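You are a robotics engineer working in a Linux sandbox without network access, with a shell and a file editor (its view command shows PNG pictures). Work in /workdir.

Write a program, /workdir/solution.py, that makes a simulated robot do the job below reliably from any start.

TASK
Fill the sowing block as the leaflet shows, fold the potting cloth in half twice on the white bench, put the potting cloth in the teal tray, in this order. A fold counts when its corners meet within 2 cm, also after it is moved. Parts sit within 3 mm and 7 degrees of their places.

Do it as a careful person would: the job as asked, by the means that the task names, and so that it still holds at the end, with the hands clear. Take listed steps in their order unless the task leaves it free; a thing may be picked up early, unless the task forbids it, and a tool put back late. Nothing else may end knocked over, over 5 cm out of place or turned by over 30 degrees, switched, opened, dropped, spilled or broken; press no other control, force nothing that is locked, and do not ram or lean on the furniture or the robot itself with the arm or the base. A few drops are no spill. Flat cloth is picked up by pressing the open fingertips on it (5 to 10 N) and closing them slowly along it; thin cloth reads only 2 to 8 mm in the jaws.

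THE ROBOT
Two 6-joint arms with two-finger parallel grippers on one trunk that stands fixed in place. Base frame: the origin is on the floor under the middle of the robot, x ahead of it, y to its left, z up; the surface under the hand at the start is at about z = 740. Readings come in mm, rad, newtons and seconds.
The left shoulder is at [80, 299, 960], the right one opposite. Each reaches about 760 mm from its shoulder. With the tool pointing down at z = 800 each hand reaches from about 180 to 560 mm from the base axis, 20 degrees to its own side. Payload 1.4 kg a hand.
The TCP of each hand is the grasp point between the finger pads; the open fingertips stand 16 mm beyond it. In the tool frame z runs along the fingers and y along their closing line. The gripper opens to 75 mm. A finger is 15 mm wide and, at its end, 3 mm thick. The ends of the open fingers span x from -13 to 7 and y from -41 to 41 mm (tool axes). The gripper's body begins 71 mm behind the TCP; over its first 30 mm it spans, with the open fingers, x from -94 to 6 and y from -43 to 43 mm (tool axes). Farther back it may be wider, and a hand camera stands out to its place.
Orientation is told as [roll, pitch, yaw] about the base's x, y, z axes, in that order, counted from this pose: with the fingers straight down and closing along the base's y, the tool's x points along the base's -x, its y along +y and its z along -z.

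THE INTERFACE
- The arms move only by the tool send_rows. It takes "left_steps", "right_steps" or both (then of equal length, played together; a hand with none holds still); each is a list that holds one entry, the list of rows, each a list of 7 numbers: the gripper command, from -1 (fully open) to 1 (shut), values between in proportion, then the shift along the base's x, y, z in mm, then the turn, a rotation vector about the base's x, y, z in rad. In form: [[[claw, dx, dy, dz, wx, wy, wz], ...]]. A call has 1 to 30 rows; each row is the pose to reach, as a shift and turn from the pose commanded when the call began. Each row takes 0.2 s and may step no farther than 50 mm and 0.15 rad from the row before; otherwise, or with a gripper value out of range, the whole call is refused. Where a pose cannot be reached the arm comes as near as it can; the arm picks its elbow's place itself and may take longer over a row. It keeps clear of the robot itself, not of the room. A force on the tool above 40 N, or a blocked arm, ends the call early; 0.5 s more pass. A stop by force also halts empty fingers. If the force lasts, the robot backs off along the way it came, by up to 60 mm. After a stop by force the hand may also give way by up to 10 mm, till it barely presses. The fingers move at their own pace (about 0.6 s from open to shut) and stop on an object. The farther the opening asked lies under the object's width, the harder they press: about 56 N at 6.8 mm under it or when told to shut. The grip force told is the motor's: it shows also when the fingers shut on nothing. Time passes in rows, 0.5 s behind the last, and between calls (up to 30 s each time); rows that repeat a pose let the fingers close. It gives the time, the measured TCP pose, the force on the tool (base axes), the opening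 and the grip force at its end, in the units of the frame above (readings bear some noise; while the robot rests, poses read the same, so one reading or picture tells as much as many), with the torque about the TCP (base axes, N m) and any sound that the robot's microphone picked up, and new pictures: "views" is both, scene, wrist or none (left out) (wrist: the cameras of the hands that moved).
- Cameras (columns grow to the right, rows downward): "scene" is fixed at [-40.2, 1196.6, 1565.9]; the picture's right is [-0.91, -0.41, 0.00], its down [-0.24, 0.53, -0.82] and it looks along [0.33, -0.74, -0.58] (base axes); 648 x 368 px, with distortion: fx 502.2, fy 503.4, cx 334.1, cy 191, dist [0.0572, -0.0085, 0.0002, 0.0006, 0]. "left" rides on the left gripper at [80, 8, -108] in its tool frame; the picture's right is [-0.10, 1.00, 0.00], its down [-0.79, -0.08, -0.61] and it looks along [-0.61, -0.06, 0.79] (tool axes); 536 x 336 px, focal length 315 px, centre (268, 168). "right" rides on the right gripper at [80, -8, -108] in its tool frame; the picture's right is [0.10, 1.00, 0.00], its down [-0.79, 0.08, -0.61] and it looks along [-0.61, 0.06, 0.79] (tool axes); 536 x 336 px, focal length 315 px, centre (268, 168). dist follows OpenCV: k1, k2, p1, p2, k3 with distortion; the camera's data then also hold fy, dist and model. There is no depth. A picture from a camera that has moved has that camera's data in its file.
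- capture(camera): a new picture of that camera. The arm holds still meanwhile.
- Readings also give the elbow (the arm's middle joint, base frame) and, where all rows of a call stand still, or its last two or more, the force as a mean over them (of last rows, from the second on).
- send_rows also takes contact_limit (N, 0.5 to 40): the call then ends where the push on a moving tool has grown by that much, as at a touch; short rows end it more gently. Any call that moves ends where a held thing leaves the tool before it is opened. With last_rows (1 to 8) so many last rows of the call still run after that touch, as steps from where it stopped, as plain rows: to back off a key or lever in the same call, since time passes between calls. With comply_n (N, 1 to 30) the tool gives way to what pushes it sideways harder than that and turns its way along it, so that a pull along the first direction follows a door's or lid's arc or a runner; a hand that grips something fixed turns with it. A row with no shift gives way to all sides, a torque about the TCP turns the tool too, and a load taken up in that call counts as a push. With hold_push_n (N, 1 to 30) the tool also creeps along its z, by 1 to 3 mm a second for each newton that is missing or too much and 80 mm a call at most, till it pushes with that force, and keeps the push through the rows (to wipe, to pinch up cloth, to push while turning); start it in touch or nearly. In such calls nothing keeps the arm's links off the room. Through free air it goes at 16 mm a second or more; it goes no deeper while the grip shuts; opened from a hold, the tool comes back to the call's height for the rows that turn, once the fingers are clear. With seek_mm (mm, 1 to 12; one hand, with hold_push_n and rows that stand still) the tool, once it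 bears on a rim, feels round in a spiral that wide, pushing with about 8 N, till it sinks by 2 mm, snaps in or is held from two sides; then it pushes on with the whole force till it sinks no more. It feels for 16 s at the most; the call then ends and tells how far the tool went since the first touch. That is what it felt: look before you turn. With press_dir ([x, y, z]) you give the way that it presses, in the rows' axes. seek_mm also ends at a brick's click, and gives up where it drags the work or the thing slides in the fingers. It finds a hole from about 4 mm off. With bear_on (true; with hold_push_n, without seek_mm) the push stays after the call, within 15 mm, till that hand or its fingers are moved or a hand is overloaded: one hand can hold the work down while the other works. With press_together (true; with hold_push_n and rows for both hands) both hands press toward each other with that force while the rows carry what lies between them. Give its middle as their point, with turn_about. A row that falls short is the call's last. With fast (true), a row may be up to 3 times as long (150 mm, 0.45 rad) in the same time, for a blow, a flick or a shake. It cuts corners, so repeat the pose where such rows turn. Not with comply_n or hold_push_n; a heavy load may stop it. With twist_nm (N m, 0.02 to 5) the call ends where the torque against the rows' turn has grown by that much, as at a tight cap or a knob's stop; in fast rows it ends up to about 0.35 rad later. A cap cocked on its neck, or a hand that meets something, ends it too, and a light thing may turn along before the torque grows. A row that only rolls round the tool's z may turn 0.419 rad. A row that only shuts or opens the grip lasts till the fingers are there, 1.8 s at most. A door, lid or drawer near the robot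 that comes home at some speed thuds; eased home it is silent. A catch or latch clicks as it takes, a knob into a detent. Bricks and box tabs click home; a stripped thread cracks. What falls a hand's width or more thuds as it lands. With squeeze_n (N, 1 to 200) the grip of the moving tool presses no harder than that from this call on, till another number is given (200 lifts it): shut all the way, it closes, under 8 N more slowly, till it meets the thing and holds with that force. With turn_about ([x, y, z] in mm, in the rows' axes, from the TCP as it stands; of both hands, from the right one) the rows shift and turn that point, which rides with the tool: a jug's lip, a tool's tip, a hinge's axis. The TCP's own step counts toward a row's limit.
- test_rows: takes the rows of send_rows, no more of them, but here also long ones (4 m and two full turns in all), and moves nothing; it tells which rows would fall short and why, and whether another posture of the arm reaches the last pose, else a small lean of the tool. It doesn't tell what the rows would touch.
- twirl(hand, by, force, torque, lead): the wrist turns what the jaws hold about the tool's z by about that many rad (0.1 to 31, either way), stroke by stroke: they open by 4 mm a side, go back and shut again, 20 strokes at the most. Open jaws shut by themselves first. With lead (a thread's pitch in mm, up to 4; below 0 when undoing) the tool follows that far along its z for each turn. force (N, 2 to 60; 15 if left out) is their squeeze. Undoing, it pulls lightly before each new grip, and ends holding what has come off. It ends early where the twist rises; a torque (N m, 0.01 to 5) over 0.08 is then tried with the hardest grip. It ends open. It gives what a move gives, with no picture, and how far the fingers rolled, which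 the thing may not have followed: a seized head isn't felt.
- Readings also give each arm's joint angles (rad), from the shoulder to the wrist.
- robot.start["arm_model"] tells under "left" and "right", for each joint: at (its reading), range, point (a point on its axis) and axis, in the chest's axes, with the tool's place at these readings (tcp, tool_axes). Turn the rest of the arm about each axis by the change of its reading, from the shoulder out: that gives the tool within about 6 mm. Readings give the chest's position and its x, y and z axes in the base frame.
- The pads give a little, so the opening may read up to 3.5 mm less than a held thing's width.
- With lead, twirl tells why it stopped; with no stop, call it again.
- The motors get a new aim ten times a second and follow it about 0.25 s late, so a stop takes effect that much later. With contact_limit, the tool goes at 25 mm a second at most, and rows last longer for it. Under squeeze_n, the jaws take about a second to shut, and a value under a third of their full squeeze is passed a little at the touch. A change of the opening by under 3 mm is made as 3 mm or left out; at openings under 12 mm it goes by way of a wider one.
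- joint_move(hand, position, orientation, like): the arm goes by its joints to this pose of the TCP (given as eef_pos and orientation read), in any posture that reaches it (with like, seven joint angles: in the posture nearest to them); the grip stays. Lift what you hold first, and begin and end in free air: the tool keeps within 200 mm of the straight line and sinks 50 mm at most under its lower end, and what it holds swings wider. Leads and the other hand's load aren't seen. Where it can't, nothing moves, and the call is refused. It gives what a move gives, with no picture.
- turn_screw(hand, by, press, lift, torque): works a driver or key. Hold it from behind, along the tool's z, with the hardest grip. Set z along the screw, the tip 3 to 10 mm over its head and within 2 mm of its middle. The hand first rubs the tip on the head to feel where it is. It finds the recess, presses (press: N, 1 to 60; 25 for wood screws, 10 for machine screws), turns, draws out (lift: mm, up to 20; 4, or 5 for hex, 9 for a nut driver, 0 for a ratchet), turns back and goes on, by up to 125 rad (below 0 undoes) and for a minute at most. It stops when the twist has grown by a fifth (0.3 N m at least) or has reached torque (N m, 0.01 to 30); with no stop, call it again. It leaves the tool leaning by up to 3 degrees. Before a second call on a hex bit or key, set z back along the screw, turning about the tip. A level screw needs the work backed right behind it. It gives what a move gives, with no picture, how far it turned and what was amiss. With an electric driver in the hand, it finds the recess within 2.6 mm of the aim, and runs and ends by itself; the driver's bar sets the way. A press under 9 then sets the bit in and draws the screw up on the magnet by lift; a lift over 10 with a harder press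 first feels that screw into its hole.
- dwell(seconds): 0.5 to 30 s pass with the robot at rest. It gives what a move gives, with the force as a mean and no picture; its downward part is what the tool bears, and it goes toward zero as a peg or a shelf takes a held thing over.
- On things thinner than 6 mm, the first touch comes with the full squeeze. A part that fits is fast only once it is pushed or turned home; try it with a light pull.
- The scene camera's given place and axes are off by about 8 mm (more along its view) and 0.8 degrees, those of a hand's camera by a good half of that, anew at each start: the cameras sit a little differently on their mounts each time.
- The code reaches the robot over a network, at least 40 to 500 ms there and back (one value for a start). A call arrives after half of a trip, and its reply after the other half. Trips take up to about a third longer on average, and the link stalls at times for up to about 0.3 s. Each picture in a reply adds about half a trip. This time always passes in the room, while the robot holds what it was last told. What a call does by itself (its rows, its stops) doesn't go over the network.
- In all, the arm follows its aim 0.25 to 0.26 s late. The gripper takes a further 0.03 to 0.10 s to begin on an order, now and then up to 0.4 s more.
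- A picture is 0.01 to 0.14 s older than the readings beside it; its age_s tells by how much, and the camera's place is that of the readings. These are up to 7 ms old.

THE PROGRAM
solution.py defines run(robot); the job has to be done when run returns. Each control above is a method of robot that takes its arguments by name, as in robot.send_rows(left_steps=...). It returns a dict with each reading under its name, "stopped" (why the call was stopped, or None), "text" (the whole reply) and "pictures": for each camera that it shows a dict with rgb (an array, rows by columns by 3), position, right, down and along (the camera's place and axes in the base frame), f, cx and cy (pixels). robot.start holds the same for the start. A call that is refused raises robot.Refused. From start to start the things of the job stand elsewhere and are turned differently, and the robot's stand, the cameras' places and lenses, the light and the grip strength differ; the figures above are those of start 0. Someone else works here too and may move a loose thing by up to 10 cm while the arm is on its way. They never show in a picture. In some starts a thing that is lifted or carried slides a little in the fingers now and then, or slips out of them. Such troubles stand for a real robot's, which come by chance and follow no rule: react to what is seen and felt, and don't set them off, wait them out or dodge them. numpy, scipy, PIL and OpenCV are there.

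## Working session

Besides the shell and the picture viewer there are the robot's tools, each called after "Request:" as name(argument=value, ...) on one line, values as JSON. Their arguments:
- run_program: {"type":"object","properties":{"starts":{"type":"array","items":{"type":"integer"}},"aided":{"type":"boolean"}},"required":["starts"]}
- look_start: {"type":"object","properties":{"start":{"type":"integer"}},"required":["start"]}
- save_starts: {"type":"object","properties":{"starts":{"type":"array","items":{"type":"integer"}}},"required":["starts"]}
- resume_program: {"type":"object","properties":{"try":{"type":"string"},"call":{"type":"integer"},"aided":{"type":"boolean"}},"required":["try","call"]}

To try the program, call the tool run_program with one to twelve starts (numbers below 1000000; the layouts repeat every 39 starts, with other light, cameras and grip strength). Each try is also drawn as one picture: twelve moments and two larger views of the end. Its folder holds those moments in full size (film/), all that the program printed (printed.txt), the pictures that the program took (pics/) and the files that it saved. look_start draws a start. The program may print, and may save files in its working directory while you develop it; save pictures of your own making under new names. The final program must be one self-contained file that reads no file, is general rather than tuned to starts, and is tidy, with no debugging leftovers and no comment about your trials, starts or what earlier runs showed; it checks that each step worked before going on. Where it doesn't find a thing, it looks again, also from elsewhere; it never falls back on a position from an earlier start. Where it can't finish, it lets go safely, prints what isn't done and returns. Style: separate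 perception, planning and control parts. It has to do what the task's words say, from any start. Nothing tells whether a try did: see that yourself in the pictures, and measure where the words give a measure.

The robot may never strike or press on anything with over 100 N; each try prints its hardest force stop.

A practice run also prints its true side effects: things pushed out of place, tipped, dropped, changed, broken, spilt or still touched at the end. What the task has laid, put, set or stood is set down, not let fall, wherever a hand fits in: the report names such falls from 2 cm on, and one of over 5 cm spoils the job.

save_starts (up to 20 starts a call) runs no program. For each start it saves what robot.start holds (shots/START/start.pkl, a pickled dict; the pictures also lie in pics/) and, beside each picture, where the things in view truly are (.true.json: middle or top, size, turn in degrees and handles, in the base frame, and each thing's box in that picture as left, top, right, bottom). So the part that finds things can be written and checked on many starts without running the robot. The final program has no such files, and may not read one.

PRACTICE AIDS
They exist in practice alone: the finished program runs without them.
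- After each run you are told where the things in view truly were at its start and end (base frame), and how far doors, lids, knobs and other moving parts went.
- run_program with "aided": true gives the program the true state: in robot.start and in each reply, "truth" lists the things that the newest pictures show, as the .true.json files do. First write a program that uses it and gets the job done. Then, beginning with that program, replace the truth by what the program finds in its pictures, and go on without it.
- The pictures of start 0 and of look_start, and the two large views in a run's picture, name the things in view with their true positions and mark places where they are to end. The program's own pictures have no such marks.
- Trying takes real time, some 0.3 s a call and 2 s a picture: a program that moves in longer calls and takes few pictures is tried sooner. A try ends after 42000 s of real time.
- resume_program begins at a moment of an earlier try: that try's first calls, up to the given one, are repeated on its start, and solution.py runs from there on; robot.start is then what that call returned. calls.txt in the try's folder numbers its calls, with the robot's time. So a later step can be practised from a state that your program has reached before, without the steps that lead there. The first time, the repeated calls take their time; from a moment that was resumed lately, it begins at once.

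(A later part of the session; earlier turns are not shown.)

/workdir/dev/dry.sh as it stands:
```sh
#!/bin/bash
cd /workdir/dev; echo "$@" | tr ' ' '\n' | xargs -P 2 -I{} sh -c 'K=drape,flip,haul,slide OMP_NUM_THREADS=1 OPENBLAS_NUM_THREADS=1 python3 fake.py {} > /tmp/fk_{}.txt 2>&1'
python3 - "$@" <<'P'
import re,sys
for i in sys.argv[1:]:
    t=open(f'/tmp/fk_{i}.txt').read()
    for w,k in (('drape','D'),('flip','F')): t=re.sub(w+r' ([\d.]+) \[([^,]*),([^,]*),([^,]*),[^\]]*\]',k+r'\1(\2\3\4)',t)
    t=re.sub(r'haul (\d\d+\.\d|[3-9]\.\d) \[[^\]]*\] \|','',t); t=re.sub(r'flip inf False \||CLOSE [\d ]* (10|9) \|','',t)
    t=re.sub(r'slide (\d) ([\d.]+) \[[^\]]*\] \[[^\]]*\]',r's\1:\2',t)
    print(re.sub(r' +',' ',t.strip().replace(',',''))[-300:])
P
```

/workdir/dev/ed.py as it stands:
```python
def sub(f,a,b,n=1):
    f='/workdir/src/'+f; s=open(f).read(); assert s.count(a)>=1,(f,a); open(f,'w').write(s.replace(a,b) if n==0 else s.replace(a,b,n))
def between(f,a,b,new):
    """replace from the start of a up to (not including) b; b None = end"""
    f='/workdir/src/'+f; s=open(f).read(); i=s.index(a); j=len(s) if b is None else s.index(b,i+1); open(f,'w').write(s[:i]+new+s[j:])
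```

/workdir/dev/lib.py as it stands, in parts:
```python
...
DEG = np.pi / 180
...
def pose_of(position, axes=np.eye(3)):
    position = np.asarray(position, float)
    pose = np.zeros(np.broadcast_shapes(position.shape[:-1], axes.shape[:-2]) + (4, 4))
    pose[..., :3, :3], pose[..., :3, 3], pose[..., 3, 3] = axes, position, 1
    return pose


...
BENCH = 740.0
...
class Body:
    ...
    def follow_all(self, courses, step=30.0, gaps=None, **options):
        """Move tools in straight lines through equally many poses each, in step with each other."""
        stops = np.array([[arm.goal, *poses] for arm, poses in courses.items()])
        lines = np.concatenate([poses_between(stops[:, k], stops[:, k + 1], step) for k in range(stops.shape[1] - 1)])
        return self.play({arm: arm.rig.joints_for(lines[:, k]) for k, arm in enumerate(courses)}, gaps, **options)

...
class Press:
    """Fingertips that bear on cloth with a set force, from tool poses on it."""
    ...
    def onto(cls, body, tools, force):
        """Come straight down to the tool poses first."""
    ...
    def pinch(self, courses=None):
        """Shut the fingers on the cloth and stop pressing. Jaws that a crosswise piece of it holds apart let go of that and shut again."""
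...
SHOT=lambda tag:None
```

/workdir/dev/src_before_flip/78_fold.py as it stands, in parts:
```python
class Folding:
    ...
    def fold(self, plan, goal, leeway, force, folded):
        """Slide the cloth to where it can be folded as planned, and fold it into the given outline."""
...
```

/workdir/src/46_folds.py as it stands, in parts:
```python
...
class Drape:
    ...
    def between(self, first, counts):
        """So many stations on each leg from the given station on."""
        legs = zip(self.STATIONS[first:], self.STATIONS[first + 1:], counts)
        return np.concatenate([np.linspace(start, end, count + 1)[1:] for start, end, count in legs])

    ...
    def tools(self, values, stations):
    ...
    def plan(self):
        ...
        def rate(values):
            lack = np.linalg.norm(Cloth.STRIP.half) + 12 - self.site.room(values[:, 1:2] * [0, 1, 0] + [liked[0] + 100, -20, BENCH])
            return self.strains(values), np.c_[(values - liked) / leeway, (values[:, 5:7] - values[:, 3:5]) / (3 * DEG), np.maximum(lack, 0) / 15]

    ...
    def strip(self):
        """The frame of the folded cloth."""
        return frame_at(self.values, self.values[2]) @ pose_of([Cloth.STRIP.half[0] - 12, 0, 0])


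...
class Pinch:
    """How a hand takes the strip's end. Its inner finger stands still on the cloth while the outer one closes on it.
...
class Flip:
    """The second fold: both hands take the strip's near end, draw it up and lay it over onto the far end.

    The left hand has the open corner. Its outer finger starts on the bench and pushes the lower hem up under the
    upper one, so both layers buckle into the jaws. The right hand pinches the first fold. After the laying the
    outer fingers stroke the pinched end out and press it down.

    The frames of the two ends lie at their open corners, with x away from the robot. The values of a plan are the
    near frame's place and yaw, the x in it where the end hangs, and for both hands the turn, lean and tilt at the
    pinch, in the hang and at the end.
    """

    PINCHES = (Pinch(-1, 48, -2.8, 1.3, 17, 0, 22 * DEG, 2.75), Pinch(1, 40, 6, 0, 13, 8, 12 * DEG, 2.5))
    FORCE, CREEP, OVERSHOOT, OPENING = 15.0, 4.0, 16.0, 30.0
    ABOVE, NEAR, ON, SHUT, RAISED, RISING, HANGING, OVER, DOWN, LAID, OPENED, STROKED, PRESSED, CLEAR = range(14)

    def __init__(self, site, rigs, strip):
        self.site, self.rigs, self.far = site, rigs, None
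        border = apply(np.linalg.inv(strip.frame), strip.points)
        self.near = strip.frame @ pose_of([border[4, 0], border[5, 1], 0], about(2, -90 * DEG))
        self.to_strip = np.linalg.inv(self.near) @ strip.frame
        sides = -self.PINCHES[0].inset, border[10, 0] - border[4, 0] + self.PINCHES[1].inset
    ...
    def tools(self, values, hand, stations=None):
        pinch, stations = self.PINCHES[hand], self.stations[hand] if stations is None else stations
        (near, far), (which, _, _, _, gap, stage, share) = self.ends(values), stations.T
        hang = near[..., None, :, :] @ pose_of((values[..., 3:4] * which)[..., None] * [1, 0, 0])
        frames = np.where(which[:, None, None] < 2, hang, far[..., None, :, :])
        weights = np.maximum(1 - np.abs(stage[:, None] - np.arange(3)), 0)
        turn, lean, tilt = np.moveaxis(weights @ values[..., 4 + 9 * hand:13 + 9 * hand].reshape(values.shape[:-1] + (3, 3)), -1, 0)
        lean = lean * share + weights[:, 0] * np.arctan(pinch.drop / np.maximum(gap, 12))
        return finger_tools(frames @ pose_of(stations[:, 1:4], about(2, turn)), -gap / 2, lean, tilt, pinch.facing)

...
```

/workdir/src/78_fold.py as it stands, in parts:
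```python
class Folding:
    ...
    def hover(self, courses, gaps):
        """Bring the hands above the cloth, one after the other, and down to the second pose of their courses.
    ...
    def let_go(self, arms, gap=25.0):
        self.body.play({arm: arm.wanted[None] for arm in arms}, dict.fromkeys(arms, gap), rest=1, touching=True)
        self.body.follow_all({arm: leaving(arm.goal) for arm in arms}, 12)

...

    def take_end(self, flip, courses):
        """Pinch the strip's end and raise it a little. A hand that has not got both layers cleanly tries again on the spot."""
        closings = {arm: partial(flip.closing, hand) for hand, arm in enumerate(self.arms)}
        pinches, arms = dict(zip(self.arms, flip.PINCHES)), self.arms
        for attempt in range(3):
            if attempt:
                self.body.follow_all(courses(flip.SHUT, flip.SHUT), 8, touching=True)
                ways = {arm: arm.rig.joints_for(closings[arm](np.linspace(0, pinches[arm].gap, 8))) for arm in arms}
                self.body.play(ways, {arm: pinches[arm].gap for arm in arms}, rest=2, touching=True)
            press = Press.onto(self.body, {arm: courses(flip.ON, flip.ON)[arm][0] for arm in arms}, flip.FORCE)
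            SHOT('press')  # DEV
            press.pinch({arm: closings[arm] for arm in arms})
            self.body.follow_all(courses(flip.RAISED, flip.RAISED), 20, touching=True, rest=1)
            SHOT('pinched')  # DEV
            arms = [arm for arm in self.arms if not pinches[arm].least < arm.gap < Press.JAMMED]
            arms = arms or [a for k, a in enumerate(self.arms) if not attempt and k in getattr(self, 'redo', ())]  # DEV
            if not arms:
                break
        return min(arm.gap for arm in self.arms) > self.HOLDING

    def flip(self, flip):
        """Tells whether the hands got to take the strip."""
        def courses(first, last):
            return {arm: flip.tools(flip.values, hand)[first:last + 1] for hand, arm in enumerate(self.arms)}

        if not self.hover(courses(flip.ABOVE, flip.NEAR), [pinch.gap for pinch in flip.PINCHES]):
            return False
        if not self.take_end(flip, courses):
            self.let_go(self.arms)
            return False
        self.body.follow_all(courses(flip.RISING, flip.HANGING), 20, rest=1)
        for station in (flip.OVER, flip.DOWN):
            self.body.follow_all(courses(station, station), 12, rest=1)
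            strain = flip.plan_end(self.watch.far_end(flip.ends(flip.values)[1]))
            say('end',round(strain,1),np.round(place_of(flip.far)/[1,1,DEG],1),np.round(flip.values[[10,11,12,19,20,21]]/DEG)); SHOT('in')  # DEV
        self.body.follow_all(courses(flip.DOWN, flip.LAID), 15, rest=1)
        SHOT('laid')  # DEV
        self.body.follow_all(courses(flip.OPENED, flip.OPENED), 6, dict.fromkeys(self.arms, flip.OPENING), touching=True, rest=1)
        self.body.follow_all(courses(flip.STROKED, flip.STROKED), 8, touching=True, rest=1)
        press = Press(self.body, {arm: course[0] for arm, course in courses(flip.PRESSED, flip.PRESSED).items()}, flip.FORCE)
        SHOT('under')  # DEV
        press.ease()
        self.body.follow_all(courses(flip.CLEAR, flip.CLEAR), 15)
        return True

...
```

View /workdir/view/a.png

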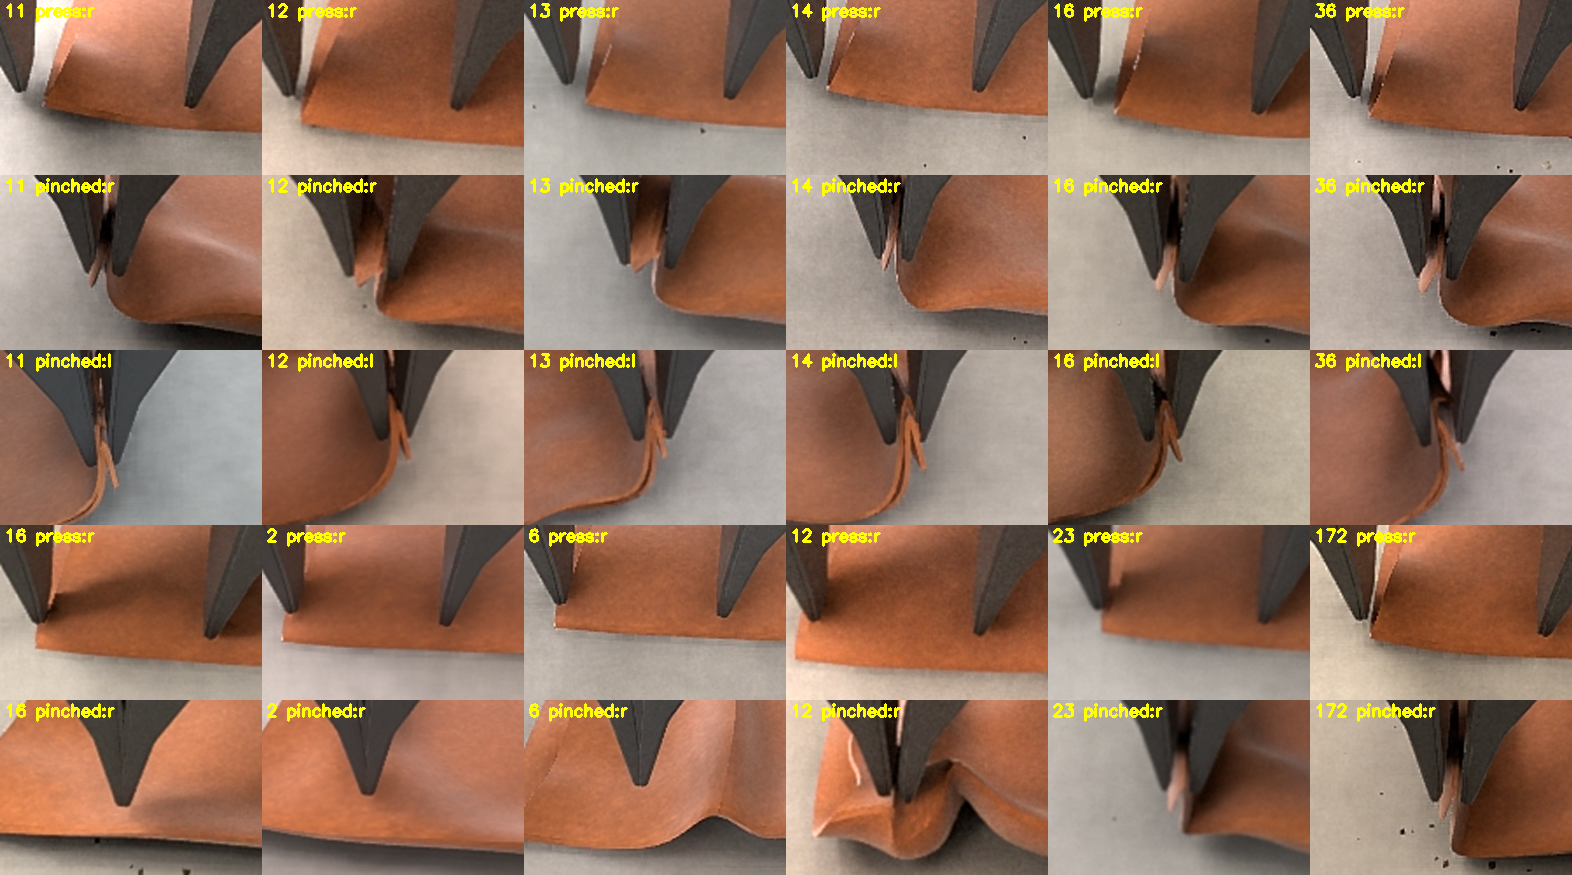

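```bash
cd /workdir/dev; python3 - <<'E'
from ed import *
sub('46_folds.py',"PINCHES = (Pinch(-1, 48, -2.8, 1.3, 17, 0, 22 * DEG, 2.75), Pinch(1, 40, 6, 0, 13, 8, 12 * DEG, 2.5))","PINCHES = (Pinch(-1, 51, -5.8, 1.3, 17, 0, 22 * DEG, 2.6), Pinch(1, 44, -5, 0, 23, 6, 12 * DEG, 2.4))")
sub('46_folds.py',"FORCE, CREEP, OVERSHOOT, OPENING = 15.0, 4.0, 16.0, 30.0","FORCE, CREEP, OVERSHOOT, ASIDE, OPENING = 15.0, 4.0, 13.0, 2.5, 30.0")
sub('46_folds.py',"frames = np.where(which[:, None, None] < 2, hang, far[..., None, :, :])","frames = np.where(which[:, None, None] < 2, hang, (far @ pose_of([0, self.ASIDE, 0]))[..., None, :, :])")
sub('46_folds.py',"[liked[0] + 100, -20, BENCH])",'[liked[0] + 100, -20, BENCH], ("block", "tray"))')
sub('46_folds.py','''    The left hand has the open corner. Its outer finger starts on the bench and pushes the lower hem up under the
    upper one, so both layers buckle into the jaws. The right hand pinches the first fold. After the laying the
    outer fingers stroke the pinched end out and press it down.''','''    The left hand has the open corner, the right one grips beside the first fold. Their outer fingers start on the
    bench and push the hems ahead of them, so that both layers buckle into the jaws. After the laying these fingers
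    stroke the pinched end out and press it down.''')
between('78_fold.py','    def take_end(','        self.body.follow_all(courses(flip.RISING','''    def flip(self, flip):
        """Tells whether the hands got to take the strip."""
        def courses(first, last):
            return {arm: flip.tools(flip.values, hand)[first:last + 1] for hand, arm in enumerate(self.arms)}

        if not self.hover(courses(flip.ABOVE, flip.NEAR), [pinch.gap for pinch in flip.PINCHES]):
            return False
        press = Press.onto(self.body, {arm: course[0] for arm, course in courses(flip.ON, flip.ON).items()}, flip.FORCE)
        SHOT('press')  # DEV
        press.pinch({arm: partial(flip.closing, hand) for hand, arm in enumerate(self.arms)})
        self.body.follow_all(courses(flip.RAISED, flip.RAISED), 20, touching=True, rest=1)
        SHOT('pinched')  # DEV
        if min(arm.gap for arm in self.arms) < self.HOLDING:
            self.let_go(self.arms)
            return False
''')
E
cat > v1.py <<'E'
V={n:{} for n in (16,55,94,133,172,211,250,11,12,13,2,4,6,7,10,14,23,30,36)}
def vary(F,v): pass
E
cat > st.sh <<'E'
#!/bin/bash
cd /workdir; python3 dev/sp.py $1 ${2:-fold,tray}; for d in runs/$1_start*; do echo -n "${d##*_start}:" $(grep -E "RESULT S|FAILED|STOP|pinch |\] (haul|flip) |Failure" $d/log.txt | sed -E 's/^\[[0-9]* [0-9]*s\] *//; s/; the commanded.*//; s/RESULT ([SP]) (slid|fold|tray) ([0-9]*) at ([-0-9 ]*)\|.*/\1\3/; s/(haul|flip) (inf|[0-9][0-9]\.|[5-9]\.).*//; s/(haul|flip) ([0-9.inf]*) .*/\1\2/; s/pinch /p/; s/STOP stopped in row [0-9]* \((.).*held thing.*/lost\1/; s/ +/ /g; s/,//g' | cut -c1-70 | tr '\n' ' ' | cut -c1-420) "; "; done; echo
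E
chmod +x st.sh; ./build.sh; ./dry.sh 16 12; ./build.sh cw.py v1.py
```

```text
16 [ 497. -458. -101.] D0.2(310 -73 1) |s1:0.1 |F0.3(320 -80 -2) |s1:0.4 |haul 0.1 [527 -195 80 2 3 14 19 40 25] |183
12 [ 624. -404. -89.] D0.2(321 -39 2) |s1:1.2 |F0.4(359 24 -3) |s1:0.0 |haul 0.1 [655 -147 81 0 -5 26 35 40 25] |186
```

Request:
run_program(starts=[16,55,94,133,172,211,250,11,12,13,23,2], aided=true)

```text
start 16: the program ran to its end; ended at 399 s after 243 calls; force stops 0; side effects: none; picture: runs/060_start16/film.png
truly, at the start (base frame, mm): sowing block middle [499.0, 247.0, 754.0], turned -96.0 degrees; red seed tube middle [197.0, 170.0, 769.0], turned -68.0 degrees; yellow seed tube middle [308.0, 392.0, 769.0], turned 50.0 degrees; blue seed tube middle [356.0, 390.0, 769.0], turned -172.0 degrees; green seed tube middle [210.0, 452.0, 769.0], turned -107.0 degrees; purple seed tube middle [184.0, 294.0, 769.0], turned -54.0 degrees; soil tamper middle [307.0, 143.0, 775.0], turned 129.0 degrees; dust blower middle [359.0, 301.0, 782.0], turned -43.0 degrees; leaf brush middle [221.0, 356.0, 781.0], turned 102.0 degrees; dropper bottle middle [277.0, 293.0, 780.0], turned -9.0 degrees; seedling dibber middle [312.0, 219.0, 784.0], turned -116.0 degrees; potting cloth middle [379.0, -95.0, 741.0], its own corners [[187.0, 54.0, 742.0], [221.0, -268.0, 741.0], [562.0, -238.0, 741.0], [528.0, 84.0, 741.0]], 100% lying open; white bench top [498.0, -50.0, 740.0], turned -90.0 degrees; teal tray top [497.0, -458.0, 744.0], turned -101.0 degrees
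truly, at the end (base frame, mm): sowing block middle [499.0, 247.0, 754.0], turned -96.0 degrees; red seed tube middle [197.0, 170.0, 769.0], turned -68.0 degrees; yellow seed tube middle [308.0, 392.0, 769.0], turned 50.0 degrees; blue seed tube middle [356.0, 390.0, 769.0], turned -172.0 degrees; green seed tube middle [210.0, 452.0, 769.0], turned -107.0 degrees; purple seed tube middle [184.0, 294.0, 769.0], turned -54.0 degrees; soil tamper middle [307.0, 143.0, 775.0], turned 129.0 degrees; dust blower middle [359.0, 301.0, 782.0], turned -43.0 degrees; leaf brush middle [221.0, 356.0, 781.0], turned 102.0 degrees; dropper bottle middle [277.0, 293.0, 780.0], turned -9.0 degrees; seedling dibber middle [312.0, 219.0, 784.0], turned -116.0 degrees; potting cloth middle [495.0, -461.0, 749.0], its own corners [[431.0, -374.0, 761.0], [430.0, -375.0, 745.0], [430.0, -371.0, 747.0], [438.0, -371.0, 759.0]], 27% lying open; white bench top [498.0, -50.0, 740.0], turned -90.0 degrees; teal tray top [497.0, -458.0, 744.0], turned -101.0 degrees; teal tray middle [497.0, -458.0, 752.0], turned -101.0 degrees; potted olive haworthia middle [763.0, -485.0, 787.0], turned -88.0 degrees

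start 55: the program ran to its end; ended at 388 s after 235 calls; force stops 1, the hardest at 40 N; side effects: none; picture: runs/060_start55/film.png
truly, at the start (base frame, mm): sowing block middle [499.0, 247.0, 754.0], turned -96.0 degrees; red seed tube middle [197.0, 170.0, 769.0], turned -68.0 degrees; yellow seed tube middle [308.0, 392.0, 769.0], turned 50.0 degrees; blue seed tube middle [356.0, 390.0, 769.0], turned -172.0 degrees; green seed tube middle [210.0, 452.0, 769.0], turned -107.0 degrees; purple seed tube middle [184.0, 294.0, 769.0], turned -54.0 degrees; soil tamper middle [307.0, 143.0, 775.0], turned 129.0 degrees; dust blower middle [359.0, 301.0, 782.0], turned -43.0 degrees; leaf brush middle [221.0, 356.0, 781.0], turned 102.0 degrees; dropper bottle middle [277.0, 293.0, 780.0], turned -9.0 degrees; seedling dibber middle [312.0, 219.0, 784.0], turned -116.0 degrees; potting cloth middle [379.0, -95.0, 741.0], its own corners [[187.0, 54.0, 742.0], [221.0, -268.0, 741.0], [562.0, -238.0, 741.0], [528.0, 84.0, 741.0]], 100% lying open; white bench top [498.0, -50.0, 740.0], turned -90.0 degrees; sowing leaflet middle [720.0, 210.0, 873.0], turned -87.0 degrees
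truly, at the end (base frame, mm): sowing block middle [499.0, 247.0, 754.0], turned -96.0 degrees; yellow seed tube middle [308.0, 392.0, 769.0], turned 50.0 degrees; blue seed tube middle [356.0, 390.0, 769.0], turned -172.0 degrees; green seed tube middle [210.0, 452.0, 769.0], turned -107.0 degrees; purple seed tube middle [184.0, 294.0, 769.0], turned -54.0 degrees; soil tamper middle [307.0, 143.0, 775.0], turned 129.0 degrees; dust blower middle [359.0, 301.0, 782.0], turned -43.0 degrees; leaf brush middle [221.0, 356.0, 781.0], turned 102.0 degrees; dropper bottle middle [277.0, 293.0, 780.0], turned -9.0 degrees; seedling dibber middle [312.0, 219.0, 784.0], turned -116.0 degrees; potting cloth middle [493.0, -459.0, 749.0], its own corners [[417.0, -380.0, 757.0], [424.0, -379.0, 745.0], [421.0, -375.0, 747.0], [420.0, -373.0, 751.0]], 27% lying open; white bench top [498.0, -50.0, 740.0], turned -90.0 degrees; teal tray top [497.0, -458.0, 744.0], turned -101.0 degrees; teal tray middle [497.0, -458.0, 752.0], turned -101.0 degrees; potted olive haworthia middle [763.0, -485.0, 787.0], turned -88.0 degrees; potted sparse haworthia middle [778.0, -580.0, 782.0], turned -81.0 degrees

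start 94: the program ran to its end; ended at 374 s after 238 calls; force stops 0; side effects: none; picture: runs/060_start94/film.png
truly, at the start (base frame, mm): sowing block middle [499.0, 247.0, 754.0], turned -96.0 degrees; red seed tube middle [197.0, 170.0, 769.0], turned -68.0 degrees; yellow seed tube middle [308.0, 392.0, 769.0], turned 50.0 degrees; blue seed tube middle [356.0, 390.0, 769.0], turned -172.0 degrees; green seed tube middle [210.0, 452.0, 769.0], turned -107.0 degrees; purple seed tube middle [184.0, 294.0, 769.0], turned -54.0 degrees; soil tamper middle [307.0, 143.0, 775.0], turned 129.0 degrees; dust blower middle [359.0, 301.0, 782.0], turned -43.0 degrees; leaf brush middle [221.0, 356.0, 781.0], turned 102.0 degrees; dropper bottle middle [277.0, 293.0, 780.0], turned -9.0 degrees; seedling dibber middle [312.0, 219.0, 784.0], turned -116.0 degrees; potting cloth middle [379.0, -95.0, 741.0], its own corners [[187.0, 54.0, 742.0], [221.0, -268.0, 741.0], [562.0, -238.0, 741.0], [528.0, 84.0, 741.0]], 100% lying open; white bench top [498.0, -50.0, 740.0], turned -90.0 degrees
truly, at the end (base frame, mm): sowing block middle [499.0, 247.0, 754.0], turned -96.0 degrees; red seed tube middle [197.0, 170.0, 769.0], turned -68.0 degrees; yellow seed tube middle [308.0, 392.0, 769.0], turned 50.0 degrees; blue seed tube middle [356.0, 390.0, 769.0], turned -172.0 degrees; green seed tube middle [210.0, 452.0, 769.0], turned -107.0 degrees; purple seed tube middle [184.0, 294.0, 769.0], turned -54.0 degrees; soil tamper middle [307.0, 143.0, 775.0], turned 129.0 degrees; dust blower middle [359.0, 301.0, 782.0], turned -43.0 degrees; leaf brush middle [221.0, 356.0, 781.0], turned 102.0 degrees; dropper bottle middle [277.0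, 293.0, 780.0], turned -9.0 degrees; seedling dibber middle [312.0, 219.0, 784.0], turned -116.0 degrees; potting cloth middle [501.0, -457.0, 749.0], its own corners [[431.0, -362.0, 756.0], [437.0, -398.0, 745.0], [429.0, -384.0, 745.0], [425.0, -357.0, 755.0]], 30% lying open; white bench top [498.0, -50.0, 740.0], turned -90.0 degrees; teal tray top [497.0, -458.0, 744.0], turned -101.0 degrees; teal tray middle [497.0, -458.0, 752.0], turned -101.0 degrees; potted olive haworthia middle [763.0, -485.0, 787.0], turned -88.0 degrees

start 133: the program ran to its end; ended at 493 s after 250 calls; force stops 0; side effects: none; picture: runs/060_start133/film.png
truly, at the start (base frame, mm): sowing block middle [499.0, 247.0, 754.0], turned -96.0 degrees; red seed tube middle [197.0, 170.0, 769.0], turned -68.0 degrees; yellow seed tube middle [308.0, 392.0, 769.0], turned 50.0 degrees; blue seed tube middle [356.0, 390.0, 769.0], turned -172.0 degrees; green seed tube middle [210.0, 452.0, 769.0], turned -107.0 degrees; purple seed tube middle [184.0, 294.0, 769.0], turned -54.0 degrees; soil tamper middle [307.0, 143.0, 775.0], turned 129.0 degrees; dust blower middle [359.0, 301.0, 782.0], turned -43.0 degrees; leaf brush middle [221.0, 356.0, 781.0], turned 102.0 degrees; dropper bottle middle [277.0, 293.0, 780.0], turned -9.0 degrees; seedling dibber middle [312.0, 219.0, 784.0], turned -116.0 degrees; potting cloth middle [379.0, -95.0, 741.0], its own corners [[187.0, 54.0, 742.0], [221.0, -268.0, 741.0], [562.0, -238.0, 741.0], [528.0, 84.0, 741.0]], 100% lying open; white bench top [498.0, -50.0, 740.0], turned -90.0 degrees; teal tray top [497.0, -458.0, 744.0], turned -101.0 degrees
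truly, at the end (base frame, mm): sowing block middle [499.0, 247.0, 754.0], turned -96.0 degrees; yellow seed tube middle [308.0, 392.0, 769.0], turned 50.0 degrees; blue seed tube middle [356.0, 390.0, 769.0], turned -172.0 degrees; green seed tube middle [210.0, 452.0, 769.0], turned -107.0 degrees; purple seed tube middle [184.0, 294.0, 769.0], turned -54.0 degrees; soil tamper middle [307.0, 143.0, 775.0], turned 129.0 degrees; dust blower middle [359.0, 301.0, 782.0], turned -43.0 degrees; leaf brush middle [221.0, 356.0, 781.0], turned 102.0 degrees; dropper bottle middle [277.0, 293.0, 780.0], turned -9.0 degrees; seedling dibber middle [312.0, 219.0, 784.0], turned -116.0 degrees; potting cloth middle [494.0, -461.0, 749.0], its own corners [[399.0, -402.0, 756.0], [436.0, -373.0, 745.0], [430.0, -370.0, 746.0], [426.0, -378.0, 761.0]], 29% lying open; teal tray top [497.0, -458.0, 744.0], turned -101.0 degrees; teal tray middle [497.0, -458.0, 752.0], turned -101.0 degrees; potted olive haworthia middle [763.0, -485.0, 787.0], turned -88.0 degrees; potted sparse haworthia middle [778.0, -580.0, 782.0], turned -81.0 degrees; potted blunt-leaved haworthia middle [778.0, -390.0, 778.0], turned -95.0 degrees

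start 172: the program ran to its end; ended at 468 s after 245 calls; force stops 0; side effects: none; picture: runs/060_start172/film.png
truly, at the start (base frame, mm): sowing block middle [499.0, 247.0, 754.0], turned -96.0 degrees; red seed tube middle [197.0, 170.0, 769.0], turned -68.0 degrees; yellow seed tube middle [308.0, 392.0, 769.0], turned 50.0 degrees; blue seed tube middle [356.0, 390.0, 769.0], turned -172.0 degrees; green seed tube middle [210.0, 452.0, 769.0], turned -107.0 degrees; purple seed tube middle [184.0, 294.0, 769.0], turned -54.0 degrees; soil tamper middle [307.0, 143.0, 775.0], turned 129.0 degrees; dust blower middle [359.0, 301.0, 782.0], turned -43.0 degrees; leaf brush middle [221.0, 356.0, 781.0], turned 102.0 degrees; dropper bottle middle [277.0, 293.0, 780.0], turned -9.0 degrees; seedling dibber middle [312.0, 219.0, 784.0], turned -116.0 degrees; potting cloth middle [379.0, -95.0, 741.0], its own corners [[187.0, 54.0, 742.0], [221.0, -268.0, 741.0], [562.0, -238.0, 741.0], [528.0, 84.0, 741.0]], 100% lying open; white bench top [498.0, -50.0, 740.0], turned -90.0 degrees; sowing leaflet middle [720.0, 210.0, 873.0], turned -87.0 degrees
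truly, at the end (base frame, mm): sowing block middle [499.0, 247.0, 754.0], turned -96.0 degrees; red seed tube middle [197.0, 170.0, 769.0], turned -68.0 degrees; yellow seed tube middle [308.0, 392.0, 769.0], turned 50.0 degrees; blue seed tube middle [356.0, 390.0, 769.0], turned -172.0 degrees; green seed tube middle [210.0, 452.0, 769.0], turned -107.0 degrees; purple seed tube middle [184.0, 294.0, 769.0], turned -54.0 degrees; soil tamper middle [307.0, 143.0, 775.0], turned 129.0 degrees; dust blower middle [359.0, 301.0, 782.0], turned -43.0 degrees; leaf brush middle [221.0, 356.0, 781.0], turned 102.0 degrees; dropper bottle middle [277.0, 293.0, 780.0], turned -9.0 degrees; seedling dibber middle [312.0, 219.0, 784.0], turned -116.0 degrees; potting cloth middle [503.0, -465.0, 749.0], its own corners [[419.0, -389.0, 757.0], [454.0, -375.0, 745.0], [436.0, -379.0, 745.0], [440.0, -371.0, 755.0]], 28% lying open; white bench top [498.0, -50.0, 740.0], turned -90.0 degrees; teal tray top [497.0, -458.0, 744.0], turned -101.0 degrees; teal tray middle [497.0, -458.0, 752.0], turned -101.0 degrees; potted olive haworthia middle [763.0, -485.0, 787.0], turned -88.0 degrees

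start 211: the program ran to its end; ended at 380 s after 238 calls; force stops 0; side effects: none; picture: runs/060_start211/film.png
truly, at the start (base frame, mm): sowing block middle [499.0, 247.0, 754.0], turned -96.0 degrees; red seed tube middle [197.0, 170.0, 769.0], turned -68.0 degrees; yellow seed tube middle [308.0, 392.0, 769.0], turned 50.0 degrees; blue seed tube middle [356.0, 390.0, 769.0], turned -172.0 degrees; green seed tube middle [210.0, 452.0, 769.0], turned -107.0 degrees; purple seed tube middle [184.0, 294.0, 769.0], turned -54.0 degrees; soil tamper middle [307.0, 143.0, 775.0], turned 129.0 degrees; dust blower middle [359.0, 301.0, 782.0], turned -43.0 degrees; leaf brush middle [221.0, 356.0, 781.0], turned 102.0 degrees; dropper bottle middle [277.0, 293.0, 780.0], turned -9.0 degrees; seedling dibber middle [312.0, 219.0, 784.0], turned -116.0 degrees; potting cloth middle [379.0, -95.0, 741.0], its own corners [[187.0, 54.0, 742.0], [221.0, -268.0, 741.0], [562.0, -238.0, 741.0], [528.0, 84.0, 741.0]], 100% lying open; white bench top [498.0, -50.0, 740.0], turned -90.0 degrees
truly, at the end (base frame, mm): sowing block middle [499.0, 247.0, 754.0], turned -96.0 degrees; yellow seed tube middle [308.0, 392.0, 769.0], turned 50.0 degrees; blue seed tube middle [356.0, 390.0, 769.0], turned -172.0 degrees; green seed tube middle [210.0, 452.0, 769.0], turned -107.0 degrees; purple seed tube middle [184.0, 294.0, 769.0], turned -54.0 degrees; dust blower middle [359.0, 301.0, 782.0], turned -43.0 degrees; leaf brush middle [221.0, 356.0, 781.0], turned 102.0 degrees; dropper bottle middle [277.0, 293.0, 780.0], turned -9.0 degrees; seedling dibber middle [312.0, 219.0, 784.0], turned -116.0 degrees; potting cloth middle [489.0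, -455.0, 749.0], its own corners [[408.0, -377.0, 758.0], [417.0, -379.0, 745.0], [415.0, -373.0, 747.0], [414.0, -371.0, 752.0]], 27% lying open; white bench top [498.0, -50.0, 740.0], turned -90.0 degrees; teal tray top [497.0, -458.0, 744.0], turned -101.0 degrees; teal tray middle [497.0, -458.0, 752.0], turned -101.0 degrees; potted olive haworthia middle [763.0, -485.0, 787.0], turned -88.0 degrees; potted blunt-leaved haworthia middle [778.0, -390.0, 778.0], turned -95.0 degrees; potted sparse haworthia middle [778.0, -580.0, 782.0], turned -81.0 degrees

start 250: the program ran to its end; ended at 403 s after 243 calls; force stops 0; side effects: none; picture: runs/060_start250/film.png
truly, at the start (base frame, mm): sowing block middle [499.0, 247.0, 754.0], turned -96.0 degrees; red seed tube middle [197.0, 170.0, 769.0], turned -68.0 degrees; yellow seed tube middle [308.0, 392.0, 769.0], turned 50.0 degrees; blue seed tube middle [356.0, 390.0, 769.0], turned -172.0 degrees; green seed tube middle [210.0, 452.0, 769.0], turned -107.0 degrees; purple seed tube middle [184.0, 294.0, 769.0], turned -54.0 degrees; soil tamper middle [307.0, 143.0, 775.0], turned 129.0 degrees; dust blower middle [359.0, 301.0, 782.0], turned -43.0 degrees; leaf brush middle [221.0, 356.0, 781.0], turned 102.0 degrees; dropper bottle middle [277.0, 293.0, 780.0], turned -9.0 degrees; seedling dibber middle [312.0, 219.0, 784.0], turned -116.0 degrees; potting cloth middle [379.0, -95.0, 741.0], its own corners [[187.0, 54.0, 742.0], [221.0, -268.0, 741.0], [562.0, -238.0, 741.0], [528.0, 84.0, 741.0]], 100% lying open; white bench top [498.0, -50.0, 740.0], turned -90.0 degrees; sowing leaflet middle [720.0, 210.0, 873.0], turned -87.0 degrees
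truly, at the end (base frame, mm): sowing block middle [499.0, 247.0, 754.0], turned -96.0 degrees; red seed tube middle [197.0, 170.0, 769.0], turned -68.0 degrees; yellow seed tube middle [308.0, 392.0, 769.0], turned 50.0 degrees; blue seed tube middle [356.0, 390.0, 769.0], turned -172.0 degrees; green seed tube middle [210.0, 452.0, 769.0], turned -107.0 degrees; purple seed tube middle [184.0, 294.0, 769.0], turned -54.0 degrees; soil tamper middle [307.0, 143.0, 775.0], turned 129.0 degrees; dust blower middle [359.0, 301.0, 782.0], turned -43.0 degrees; leaf brush middle [221.0, 356.0, 781.0], turned 102.0 degrees; dropper bottle middle [277.0, 293.0, 780.0], turned -9.0 degrees; seedling dibber middle [312.0, 219.0, 784.0], turned -116.0 degrees; potting cloth middle [492.0, -464.0, 749.0], its own corners [[399.0, -406.0, 757.0], [427.0, -381.0, 745.0], [422.0, -378.0, 746.0], [422.0, -382.0, 761.0]], 28% lying open; teal tray top [497.0, -458.0, 744.0], turned -101.0 degrees; teal tray middle [497.0, -458.0, 752.0], turned -101.0 degrees; potted olive haworthia middle [763.0, -485.0, 787.0], turned -88.0 degrees

start 11: the program ran to its end; ended at 510 s after 265 calls; force stops 0; side effects: none; picture: runs/060_start11/film.png
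truly, at the start (base frame, mm): sowing block middle [598.0, 337.0, 754.0], turned -72.0 degrees; red seed tube middle [437.0, 446.0, 769.0], turned 99.0 degrees; yellow seed tube middle [401.0, 359.0, 769.0], turned -3.0 degrees; blue seed tube middle [552.0, 142.0, 769.0], turned 13.0 degrees; green seed tube middle [464.0, 218.0, 769.0], turned -7.0 degrees; purple seed tube middle [344.0, 147.0, 769.0], turned 26.0 degrees; soil tamper middle [332.0, 318.0, 775.0], turned -93.0 degrees; dust blower middle [287.0, 375.0, 782.0], turned 103.0 degrees; leaf brush middle [390.0, 304.0, 781.0], turned -36.0 degrees; dropper bottle middle [473.0, 120.0, 780.0], turned 164.0 degrees; seedling dibber middle [300.0, 211.0, 784.0], turned 17.0 degrees; potting cloth middle [457.0, -96.0, 741.0], its own corners [[272.0, 62.0, 742.0], [291.0, -261.0, 741.0], [634.0, -247.0, 741.0], [614.0, 76.0, 741.0]], 100% lying open; white bench top [598.0, -50.0, 740.0], turned -90.0 degrees; teal tray top [582.0, -432.0, 744.0], turned -78.0 degrees
truly, at the end (base frame, mm): sowing block middle [598.0, 337.0, 754.0], turned -72.0 degrees; red seed tube middle [437.0, 446.0, 769.0], turned 99.0 degrees; yellow seed tube middle [401.0, 359.0, 769.0], turned -3.0 degrees; blue seed tube middle [552.0, 142.0, 769.0], turned 13.0 degrees; soil tamper middle [332.0, 318.0, 775.0], turned -93.0 degrees; leaf brush middle [390.0, 304.0, 781.0], turned -36.0 degrees; dropper bottle middle [473.0, 120.0, 780.0], turned 164.0 degrees; seedling dibber middle [300.0, 211.0, 784.0], turned 17.0 degrees; potting cloth middle [593.0, -426.0, 748.0], its own corners [[508.0, -351.0, 760.0], [516.0, -353.0, 745.0], [516.0, -349.0, 747.0], [516.0, -346.0, 757.0]], 27% lying open; white bench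 top [598.0, -50.0, 740.0], turned -90.0 degrees; teal tray top [582.0, -432.0, 744.0], turned -78.0 degrees; teal tray middle [582.0, -432.0, 752.0], turned -78.0 degrees; potted blunt-leaved haworthia middle [878.0, -390.0, 778.0], turned -95.0 degrees; potted olive haworthia middle [863.0, -485.0, 787.0], turned -88.0 degrees; black point tile middle [301.0, 856.0, 766.0], turned -90.0 degrees; potted sparse haworthia middle [878.0, -580.0, 782.0], turned -81.0 degrees

start 12: the program ran to its end; ended at 390 s after 243 calls; force stops 0; side effects: none; picture: runs/060_start12/film.png
truly, at the start (base frame, mm): sowing block middle [676.0, 299.0, 754.0], turned -73.0 degrees; red seed tube middle [481.0, 439.0, 769.0], turned 110.0 degrees; yellow seed tube middle [379.0, 232.0, 769.0], turned 161.0 degrees; blue seed tube middle [474.0, 162.0, 769.0], turned 109.0 degrees; green seed tube middle [332.0, 110.0, 769.0], turned 102.0 degrees; purple seed tube middle [336.0, 291.0, 769.0], turned 71.0 degrees; soil tamper middle [529.0, 166.0, 775.0], turned 84.0 degrees; dust blower middle [478.0, 251.0, 782.0], turned -126.0 degrees; leaf brush middle [537.0, 346.0, 781.0], turned -121.0 degrees; dropper bottle middle [431.0, 111.0, 780.0], turned -172.0 degrees; seedling dibber middle [367.0, 346.0, 784.0], turned 129.0 degrees; potting cloth middle [532.0, -103.0, 741.0], its own corners [[341.0, 47.0, 742.0], [373.0, -275.0, 741.0], [714.0, -247.0, 741.0], [682.0, 75.0, 741.0]], 100% lying open; white bench top [648.0, -50.0, 740.0], turned -90.0 degrees; teal tray top [624.0, -404.0, 744.0], turned -89.0 degrees
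truly, at the end (base frame, mm): sowing block middle [676.0, 299.0, 754.0], turned -73.0 degrees; red seed tube middle [481.0, 439.0, 769.0], turned 110.0 degrees; blue seed tube middle [474.0, 162.0, 769.0], turned 109.0 degrees; purple seed tube middle [336.0, 291.0, 769.0], turned 71.0 degrees; soil tamper middle [529.0, 166.0, 775.0], turned 84.0 degrees; dust blower middle [478.0, 251.0, 782.0], turned -126.0 degrees; leaf brush middle [537.0, 346.0, 781.0], turned -121.0 degrees; seedling dibber middle [367.0, 346.0, 784.0], turned 129.0 degrees; potting cloth middle [628.0, -410.0, 749.0], its own corners [[544.0, -335.0, 759.0], [556.0, -332.0, 745.0], [554.0, -329.0, 747.0], [554.0, -331.0, 758.0]], 27% lying open; white bench top [648.0, -50.0, 740.0], turned -90.0 degrees; teal tray top [624.0, -404.0, 744.0], turned -89.0 degrees; teal tray middle [624.0, -404.0, 752.0], turned -89.0 degrees; black point tile middle [351.0, 856.0, 766.0], turned -90.0 degrees

start 13: the program ran to its end; ended at 516 s after 261 calls; force stops 0; side effects: none; picture: runs/060_start13/film.png
truly, at the start (base frame, mm): sowing block middle [623.0, 280.0, 754.0], turned -88.0 degrees; red seed tube middle [672.0, 474.0, 769.0], turned 107.0 degrees; yellow seed tube middle [474.0, 239.0, 769.0], turned 177.0 degrees; blue seed tube middle [526.0, 207.0, 769.0], turned 41.0 degrees; green seed tube middle [496.0, 316.0, 769.0], turned -158.0 degrees; purple seed tube middle [453.0, 480.0, 769.0], turned 36.0 degrees; soil tamper middle [341.0, 192.0, 775.0], turned -159.0 degrees; dust blower middle [434.0, 379.0, 782.0], turned -24.0 degrees; leaf brush middle [400.0, 163.0, 781.0], turned -118.0 degrees; dropper bottle middle [465.0, 160.0,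 780.0], turned 138.0 degrees; seedling dibber middle [386.0, 468.0, 784.0], turned -163.0 degrees; potting cloth middle [562.0, -51.0, 741.0], its own corners [[371.0, 99.0, 742.0], [403.0, -223.0, 741.0], [744.0, -195.0, 741.0], [712.0, 127.0, 741.0]], 100% lying open; white bench top [648.0, 0.0, 740.0], turned -90.0 degrees; teal tray top [611.0, -352.0, 744.0], turned -95.0 degrees
truly, at the end (base frame, mm): sowing block middle [623.0, 280.0, 754.0], turned -88.0 degrees; red seed tube middle [672.0, 474.0, 769.0], turned 107.0 degrees; yellow seed tube middle [474.0, 239.0, 769.0], turned 177.0 degrees; blue seed tube middle [526.0, 207.0, 769.0], turned 41.0 degrees; green seed tube middle [496.0, 316.0, 769.0], turned -158.0 degrees; purple seed tube middle [453.0, 480.0, 769.0], turned 36.0 degrees; soil tamper middle [341.0, 192.0, 775.0], turned -159.0 degrees; dust blower middle [434.0, 379.0, 782.0], turned -24.0 degrees; leaf brush middle [401.0, 163.0, 781.0], turned -116.0 degrees; dropper bottle middle [465.0, 160.0, 780.0], turned 138.0 degrees; seedling dibber middle [386.0, 468.0, 784.0], turned -163.0 degrees; potting cloth middle [607.0, -353.0, 750.0], its own corners [[521.0, -281.0, 757.0], [526.0, -284.0, 745.0], [524.0, -280.0, 747.0], [531.0, -278.0, 758.0]], 26% lying open; white bench top [648.0, 0.0, 740.0], turned -90.0 degrees; teal tray top [611.0, -352.0, 744.0], turned -95.0 degrees; teal tray middle [611.0, -352.0, 752.0], turned -95.0 degrees

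start 23: the program ran to its end; ended at 487 s after 288 calls; force stops 1, the hardest at 44 N; side effects: none; picture: runs/060_start23/film.png
truly, at the start (base frame, mm): sowing block middle [634.0, 317.0, 754.0], turned -136.0 degrees; red seed tube middle [496.0, 102.0, 769.0], turned 103.0 degrees; yellow seed tube middle [463.0, 477.0, 769.0], turned 175.0 degrees; blue seed tube middle [445.0, 114.0, 769.0], turned -31.0 degrees; green seed tube middle [361.0, 245.0, 769.0], turned -168.0 degrees; purple seed tube middle [336.0, 317.0, 769.0], turned -143.0 degrees; soil tamper middle [465.0, 384.0, 775.0], turned 179.0 degrees; dust blower middle [400.0, 183.0, 782.0], turned -84.0 degrees; leaf brush middle [358.0, 111.0, 781.0], turned 102.0 degrees; dropper bottle middle [421.0, 236.0, 780.0], turned -96.0 degrees; seedling dibber middle [405.0, 337.0, 784.0], turned 12.0 degrees; potting cloth middle [574.0, -100.0, 741.0], its own corners [[385.0, 53.0, 742.0], [412.0, -269.0, 741.0], [754.0, -246.0, 741.0], [727.0, 76.0, 741.0]], 100% lying open; white bench top [648.0, -50.0, 740.0], turned -90.0 degrees; teal tray top [640.0, -447.0, 744.0], turned -96.0 degrees
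truly, at the end (base frame, mm): sowing block middle [634.0, 317.0, 754.0], turned -136.0 degrees; red seed tube middle [496.0, 102.0, 769.0], turned 103.0 degrees; yellow seed tube middle [463.0, 477.0, 769.0], turned 175.0 degrees; soil tamper middle [465.0, 384.0, 775.0], turned 179.0 degrees; dropper bottle middle [421.0, 236.0, 780.0], turned -96.0 degrees; seedling dibber middle [405.0, 337.0, 784.0], turned 12.0 degrees; potting cloth middle [642.0, -445.0, 749.0], its own corners [[574.0, -357.0, 760.0], [577.0, -362.0, 745.0], [576.0, -358.0, 747.0], [583.0, -353.0, 757.0]], 27% lying open; white bench top [648.0, -50.0, 740.0], turned -90.0 degrees; teal tray top [640.0, -447.0, 744.0], turned -96.0 degrees; teal tray middle [640.0, -447.0, 752.0], turned -96.0 degrees; black point tile middle [351.0, 856.0, 766.0], turned -90.0 degrees

start 2: the program ran to its end; ended at 374 s after 233 calls; force stops 0; side effects: none; picture: runs/060_start2/film.png
truly, at the start (base frame, mm): sowing block middle [602.0, 335.0, 754.0], turned -88.0 degrees; red seed tube middle [461.0, 261.0, 769.0], turned 18.0 degrees; yellow seed tube middle [381.0, 247.0, 769.0], turned -112.0 degrees; blue seed tube middle [480.0, 395.0, 769.0], turned -179.0 degrees; green seed tube middle [518.0, 515.0, 769.0], turned -113.0 degrees; purple seed tube middle [424.0, 319.0, 769.0], turned -180.0 degrees; soil tamper middle [424.0, 428.0, 775.0], turned -5.0 degrees; dust blower middle [399.0, 518.0, 782.0], turned 89.0 degrees; leaf brush middle [368.0, 426.0, 781.0], turned -34.0 degrees; dropper bottle middle [464.0, 210.0, 780.0], turned 21.0 degrees; seedling dibber middle [325.0, 114.0, 784.0], turned -52.0 degrees; potting cloth middle [538.0, 19.0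, 741.0], its own corners [[355.0, 180.0, 742.0], [369.0, -144.0, 741.0], [712.0, -135.0, 741.0], [698.0, 189.0, 741.0]], 100% lying open; white bench top [648.0, 50.0, 740.0], turned -90.0 degrees; teal tray top [562.0, -343.0, 744.0], turned -69.0 degrees
truly, at the end (base frame, mm): sowing block middle [602.0, 335.0, 754.0], turned -88.0 degrees; red seed tube middle [461.0, 261.0, 769.0], turned 18.0 degrees; yellow seed tube middle [381.0, 247.0, 769.0], turned -112.0 degrees; blue seed tube middle [480.0, 395.0, 769.0], turned -179.0 degrees; green seed tube middle [518.0, 515.0, 769.0], turned -113.0 degrees; purple seed tube middle [424.0, 319.0, 769.0], turned -180.0 degrees; soil tamper middle [424.0, 428.0, 775.0], turned -5.0 degrees; dust blower middle [399.0, 518.0, 782.0], turned 89.0 degrees; leaf brush middle [368.0, 426.0, 781.0], turned -34.0 degrees; dropper bottle middle [464.0, 210.0, 780.0], turned 21.0 degrees; potting cloth middle [564.0, -349.0, 749.0], its own corners [[457.0, -341.0, 756.0], [461.0, -308.0, 745.0], [460.0, -306.0, 747.0], [465.0, -301.0, 754.0]], 28% lying open; white bench top [648.0, 50.0, 740.0], turned -90.0 degrees; teal tray top [562.0, -343.0, 744.0], turned -69.0 degrees; teal tray middle [562.0, -343.0, 752.0], turned -69.0 degrees; potted olive haworthia middle [913.0, -385.0, 787.0], turned -88.0 degrees; potted blunt-leaved haworthia middle [928.0, -290.0, 778.0], turned -95.0 degrees
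```

```bash
/workdir/dev/st.sh 060
```

```text
2    g2.9/4.7 | fold 15/13 2,-1,11 4,-5,8 -7,1,-1 | G8.3 | tray 41/41 -31,16,9 3,-7,7 -2,0,-2
11   g3.9/10.7 | fold 13/8 -3,5,9 3,-1,10 -3,-1,-2 | G2.6 | tray 17/9 -2,8,13 3,0,10 -4,0,-2
12   g3.9/3.4 | fold 14/8 -3,4,10 -1,-2,10 -2,-4,-2 | G3.6 | tray 19/12 -7,10,12 -2,0,11 -3,-2,-2
13   g3.8/3.5 | fold 15/9 2,-2,10 4,-7,10 -4,-2,-2 | G4.1 | tray 15/10 -1,3,10 2,-7,11 -4,-2,-2
16   g3.8/3.5 | fold 15/8 -2,-6,11 0,-8,11 -3,-2,-2 | G2.7 | tray 17/9 -3,-2,14 2,-8,12 -4,-1,-2
23   g4.3/4.3 | fold 15/9 4,-2,10 7,-6,10 -2,-3,-2 | G2.5 | tray 16/11 1,2,13 6,-6,10 -4,-2,-2
55   g2.8/3.5 | fold 11/7 -3,-2,9 2,-1,5 -3,-4,-2 | G4.0 | tray 14/8 -5,3,10 2,1,4 -4,-3,-2
94   g2.6/2.6 | G3.2 | tray 44/43 22,1,11 26,7,10 -13,-10,0
133  g3.0/3.5 | fold 22/16 -9,6,14 -6,-1,15 0,-7,-1 | G8.5 | tray 48/47 -36,26,10 -9,3,15 -2,-6,-1
172  g4.2/3.4 | fold 28/25 -5,4,13 7,-4,10 9,-16,0 | G3.8 | tray 40/38 -14,14,12 9,-2,10 8,-17,0
211  g2.9/3.6 | fold 14/9 -7,4,11 1,-1,6 -5,-2,-2 | G3.4 | tray 16/9 -5,6,11 2,1,5 -6,-3,-2
250  g3.7/3.2 | fold 17/8 -4,3,14 -2,0,14 -2,-5,-1 | G7.6 | tray 39/38 -30,20,11 -4,0,15 -2,-5,-1
11: p[2.1 2.1] S7 S7 flip1.0 S8 flip1.0 p[5.2 8.6] p[5.2 10.9] p[5.2 10.9] haul0.2 ; 12: p[2.3 2.3] S8 S7 flip0.4 p[5.7 3.5] haul0.1 ; 13: p[2.3 2.3] S8 S9 flip0.4 p[7.7 3.7] p[4.1 3.7] haul0.2 ; 133: p[2.2 2.2] S7 S7 flip0.4 p[8.2 3.5] p[9.8 3.5] p[7.8 3.5] haul0.2 ; 16: lostl p[2.2 2.2] S7 S8 flip0.4 p[8.9 3.5] p[8.4 3.5] p[4.3 3.5] haul0.4 ; 172: p[2.3 2.3] S7 S7 flip0.3 p[6.8 8.7] p[6.1 11.4] p[6.1 3.4] haul0.1 ; 2: p[2.1 2.1] S8 S9 flip0.4 p[10.4 5.2] p[3.1 5.2] haul0.1 ; 211: lostl p[2.0 2.1] S8 S9 flip0.4 p[6.2 10.9] p[6.2 3.8] haul0.9 ; 23: STOP stopped in row 6 (left hand): the force on the tool passed its li p[2.5 2.5] S8 S8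 flip1.5 S7 flip0.3 p[6.5 9.7] p[4.7 9.0] p[4.7 8.6] haul0.7 ; 250: p[2.3 2.3] S8 S7 flip0.4 p[9.7 3.2] p[8.1 3.2] p[7.6 3.2] haul0.1 ; 55: STOP stopped in row 9 (left hand): the force on the tool passed its li p[2.0 2.0] S8 S7 flip0.3 p[3.0 3.5] haul0.5 ; 94: p[2.6 2.2] S27 S27 flip0.3 p[2.9 2.6] haul0.2 ; 
```

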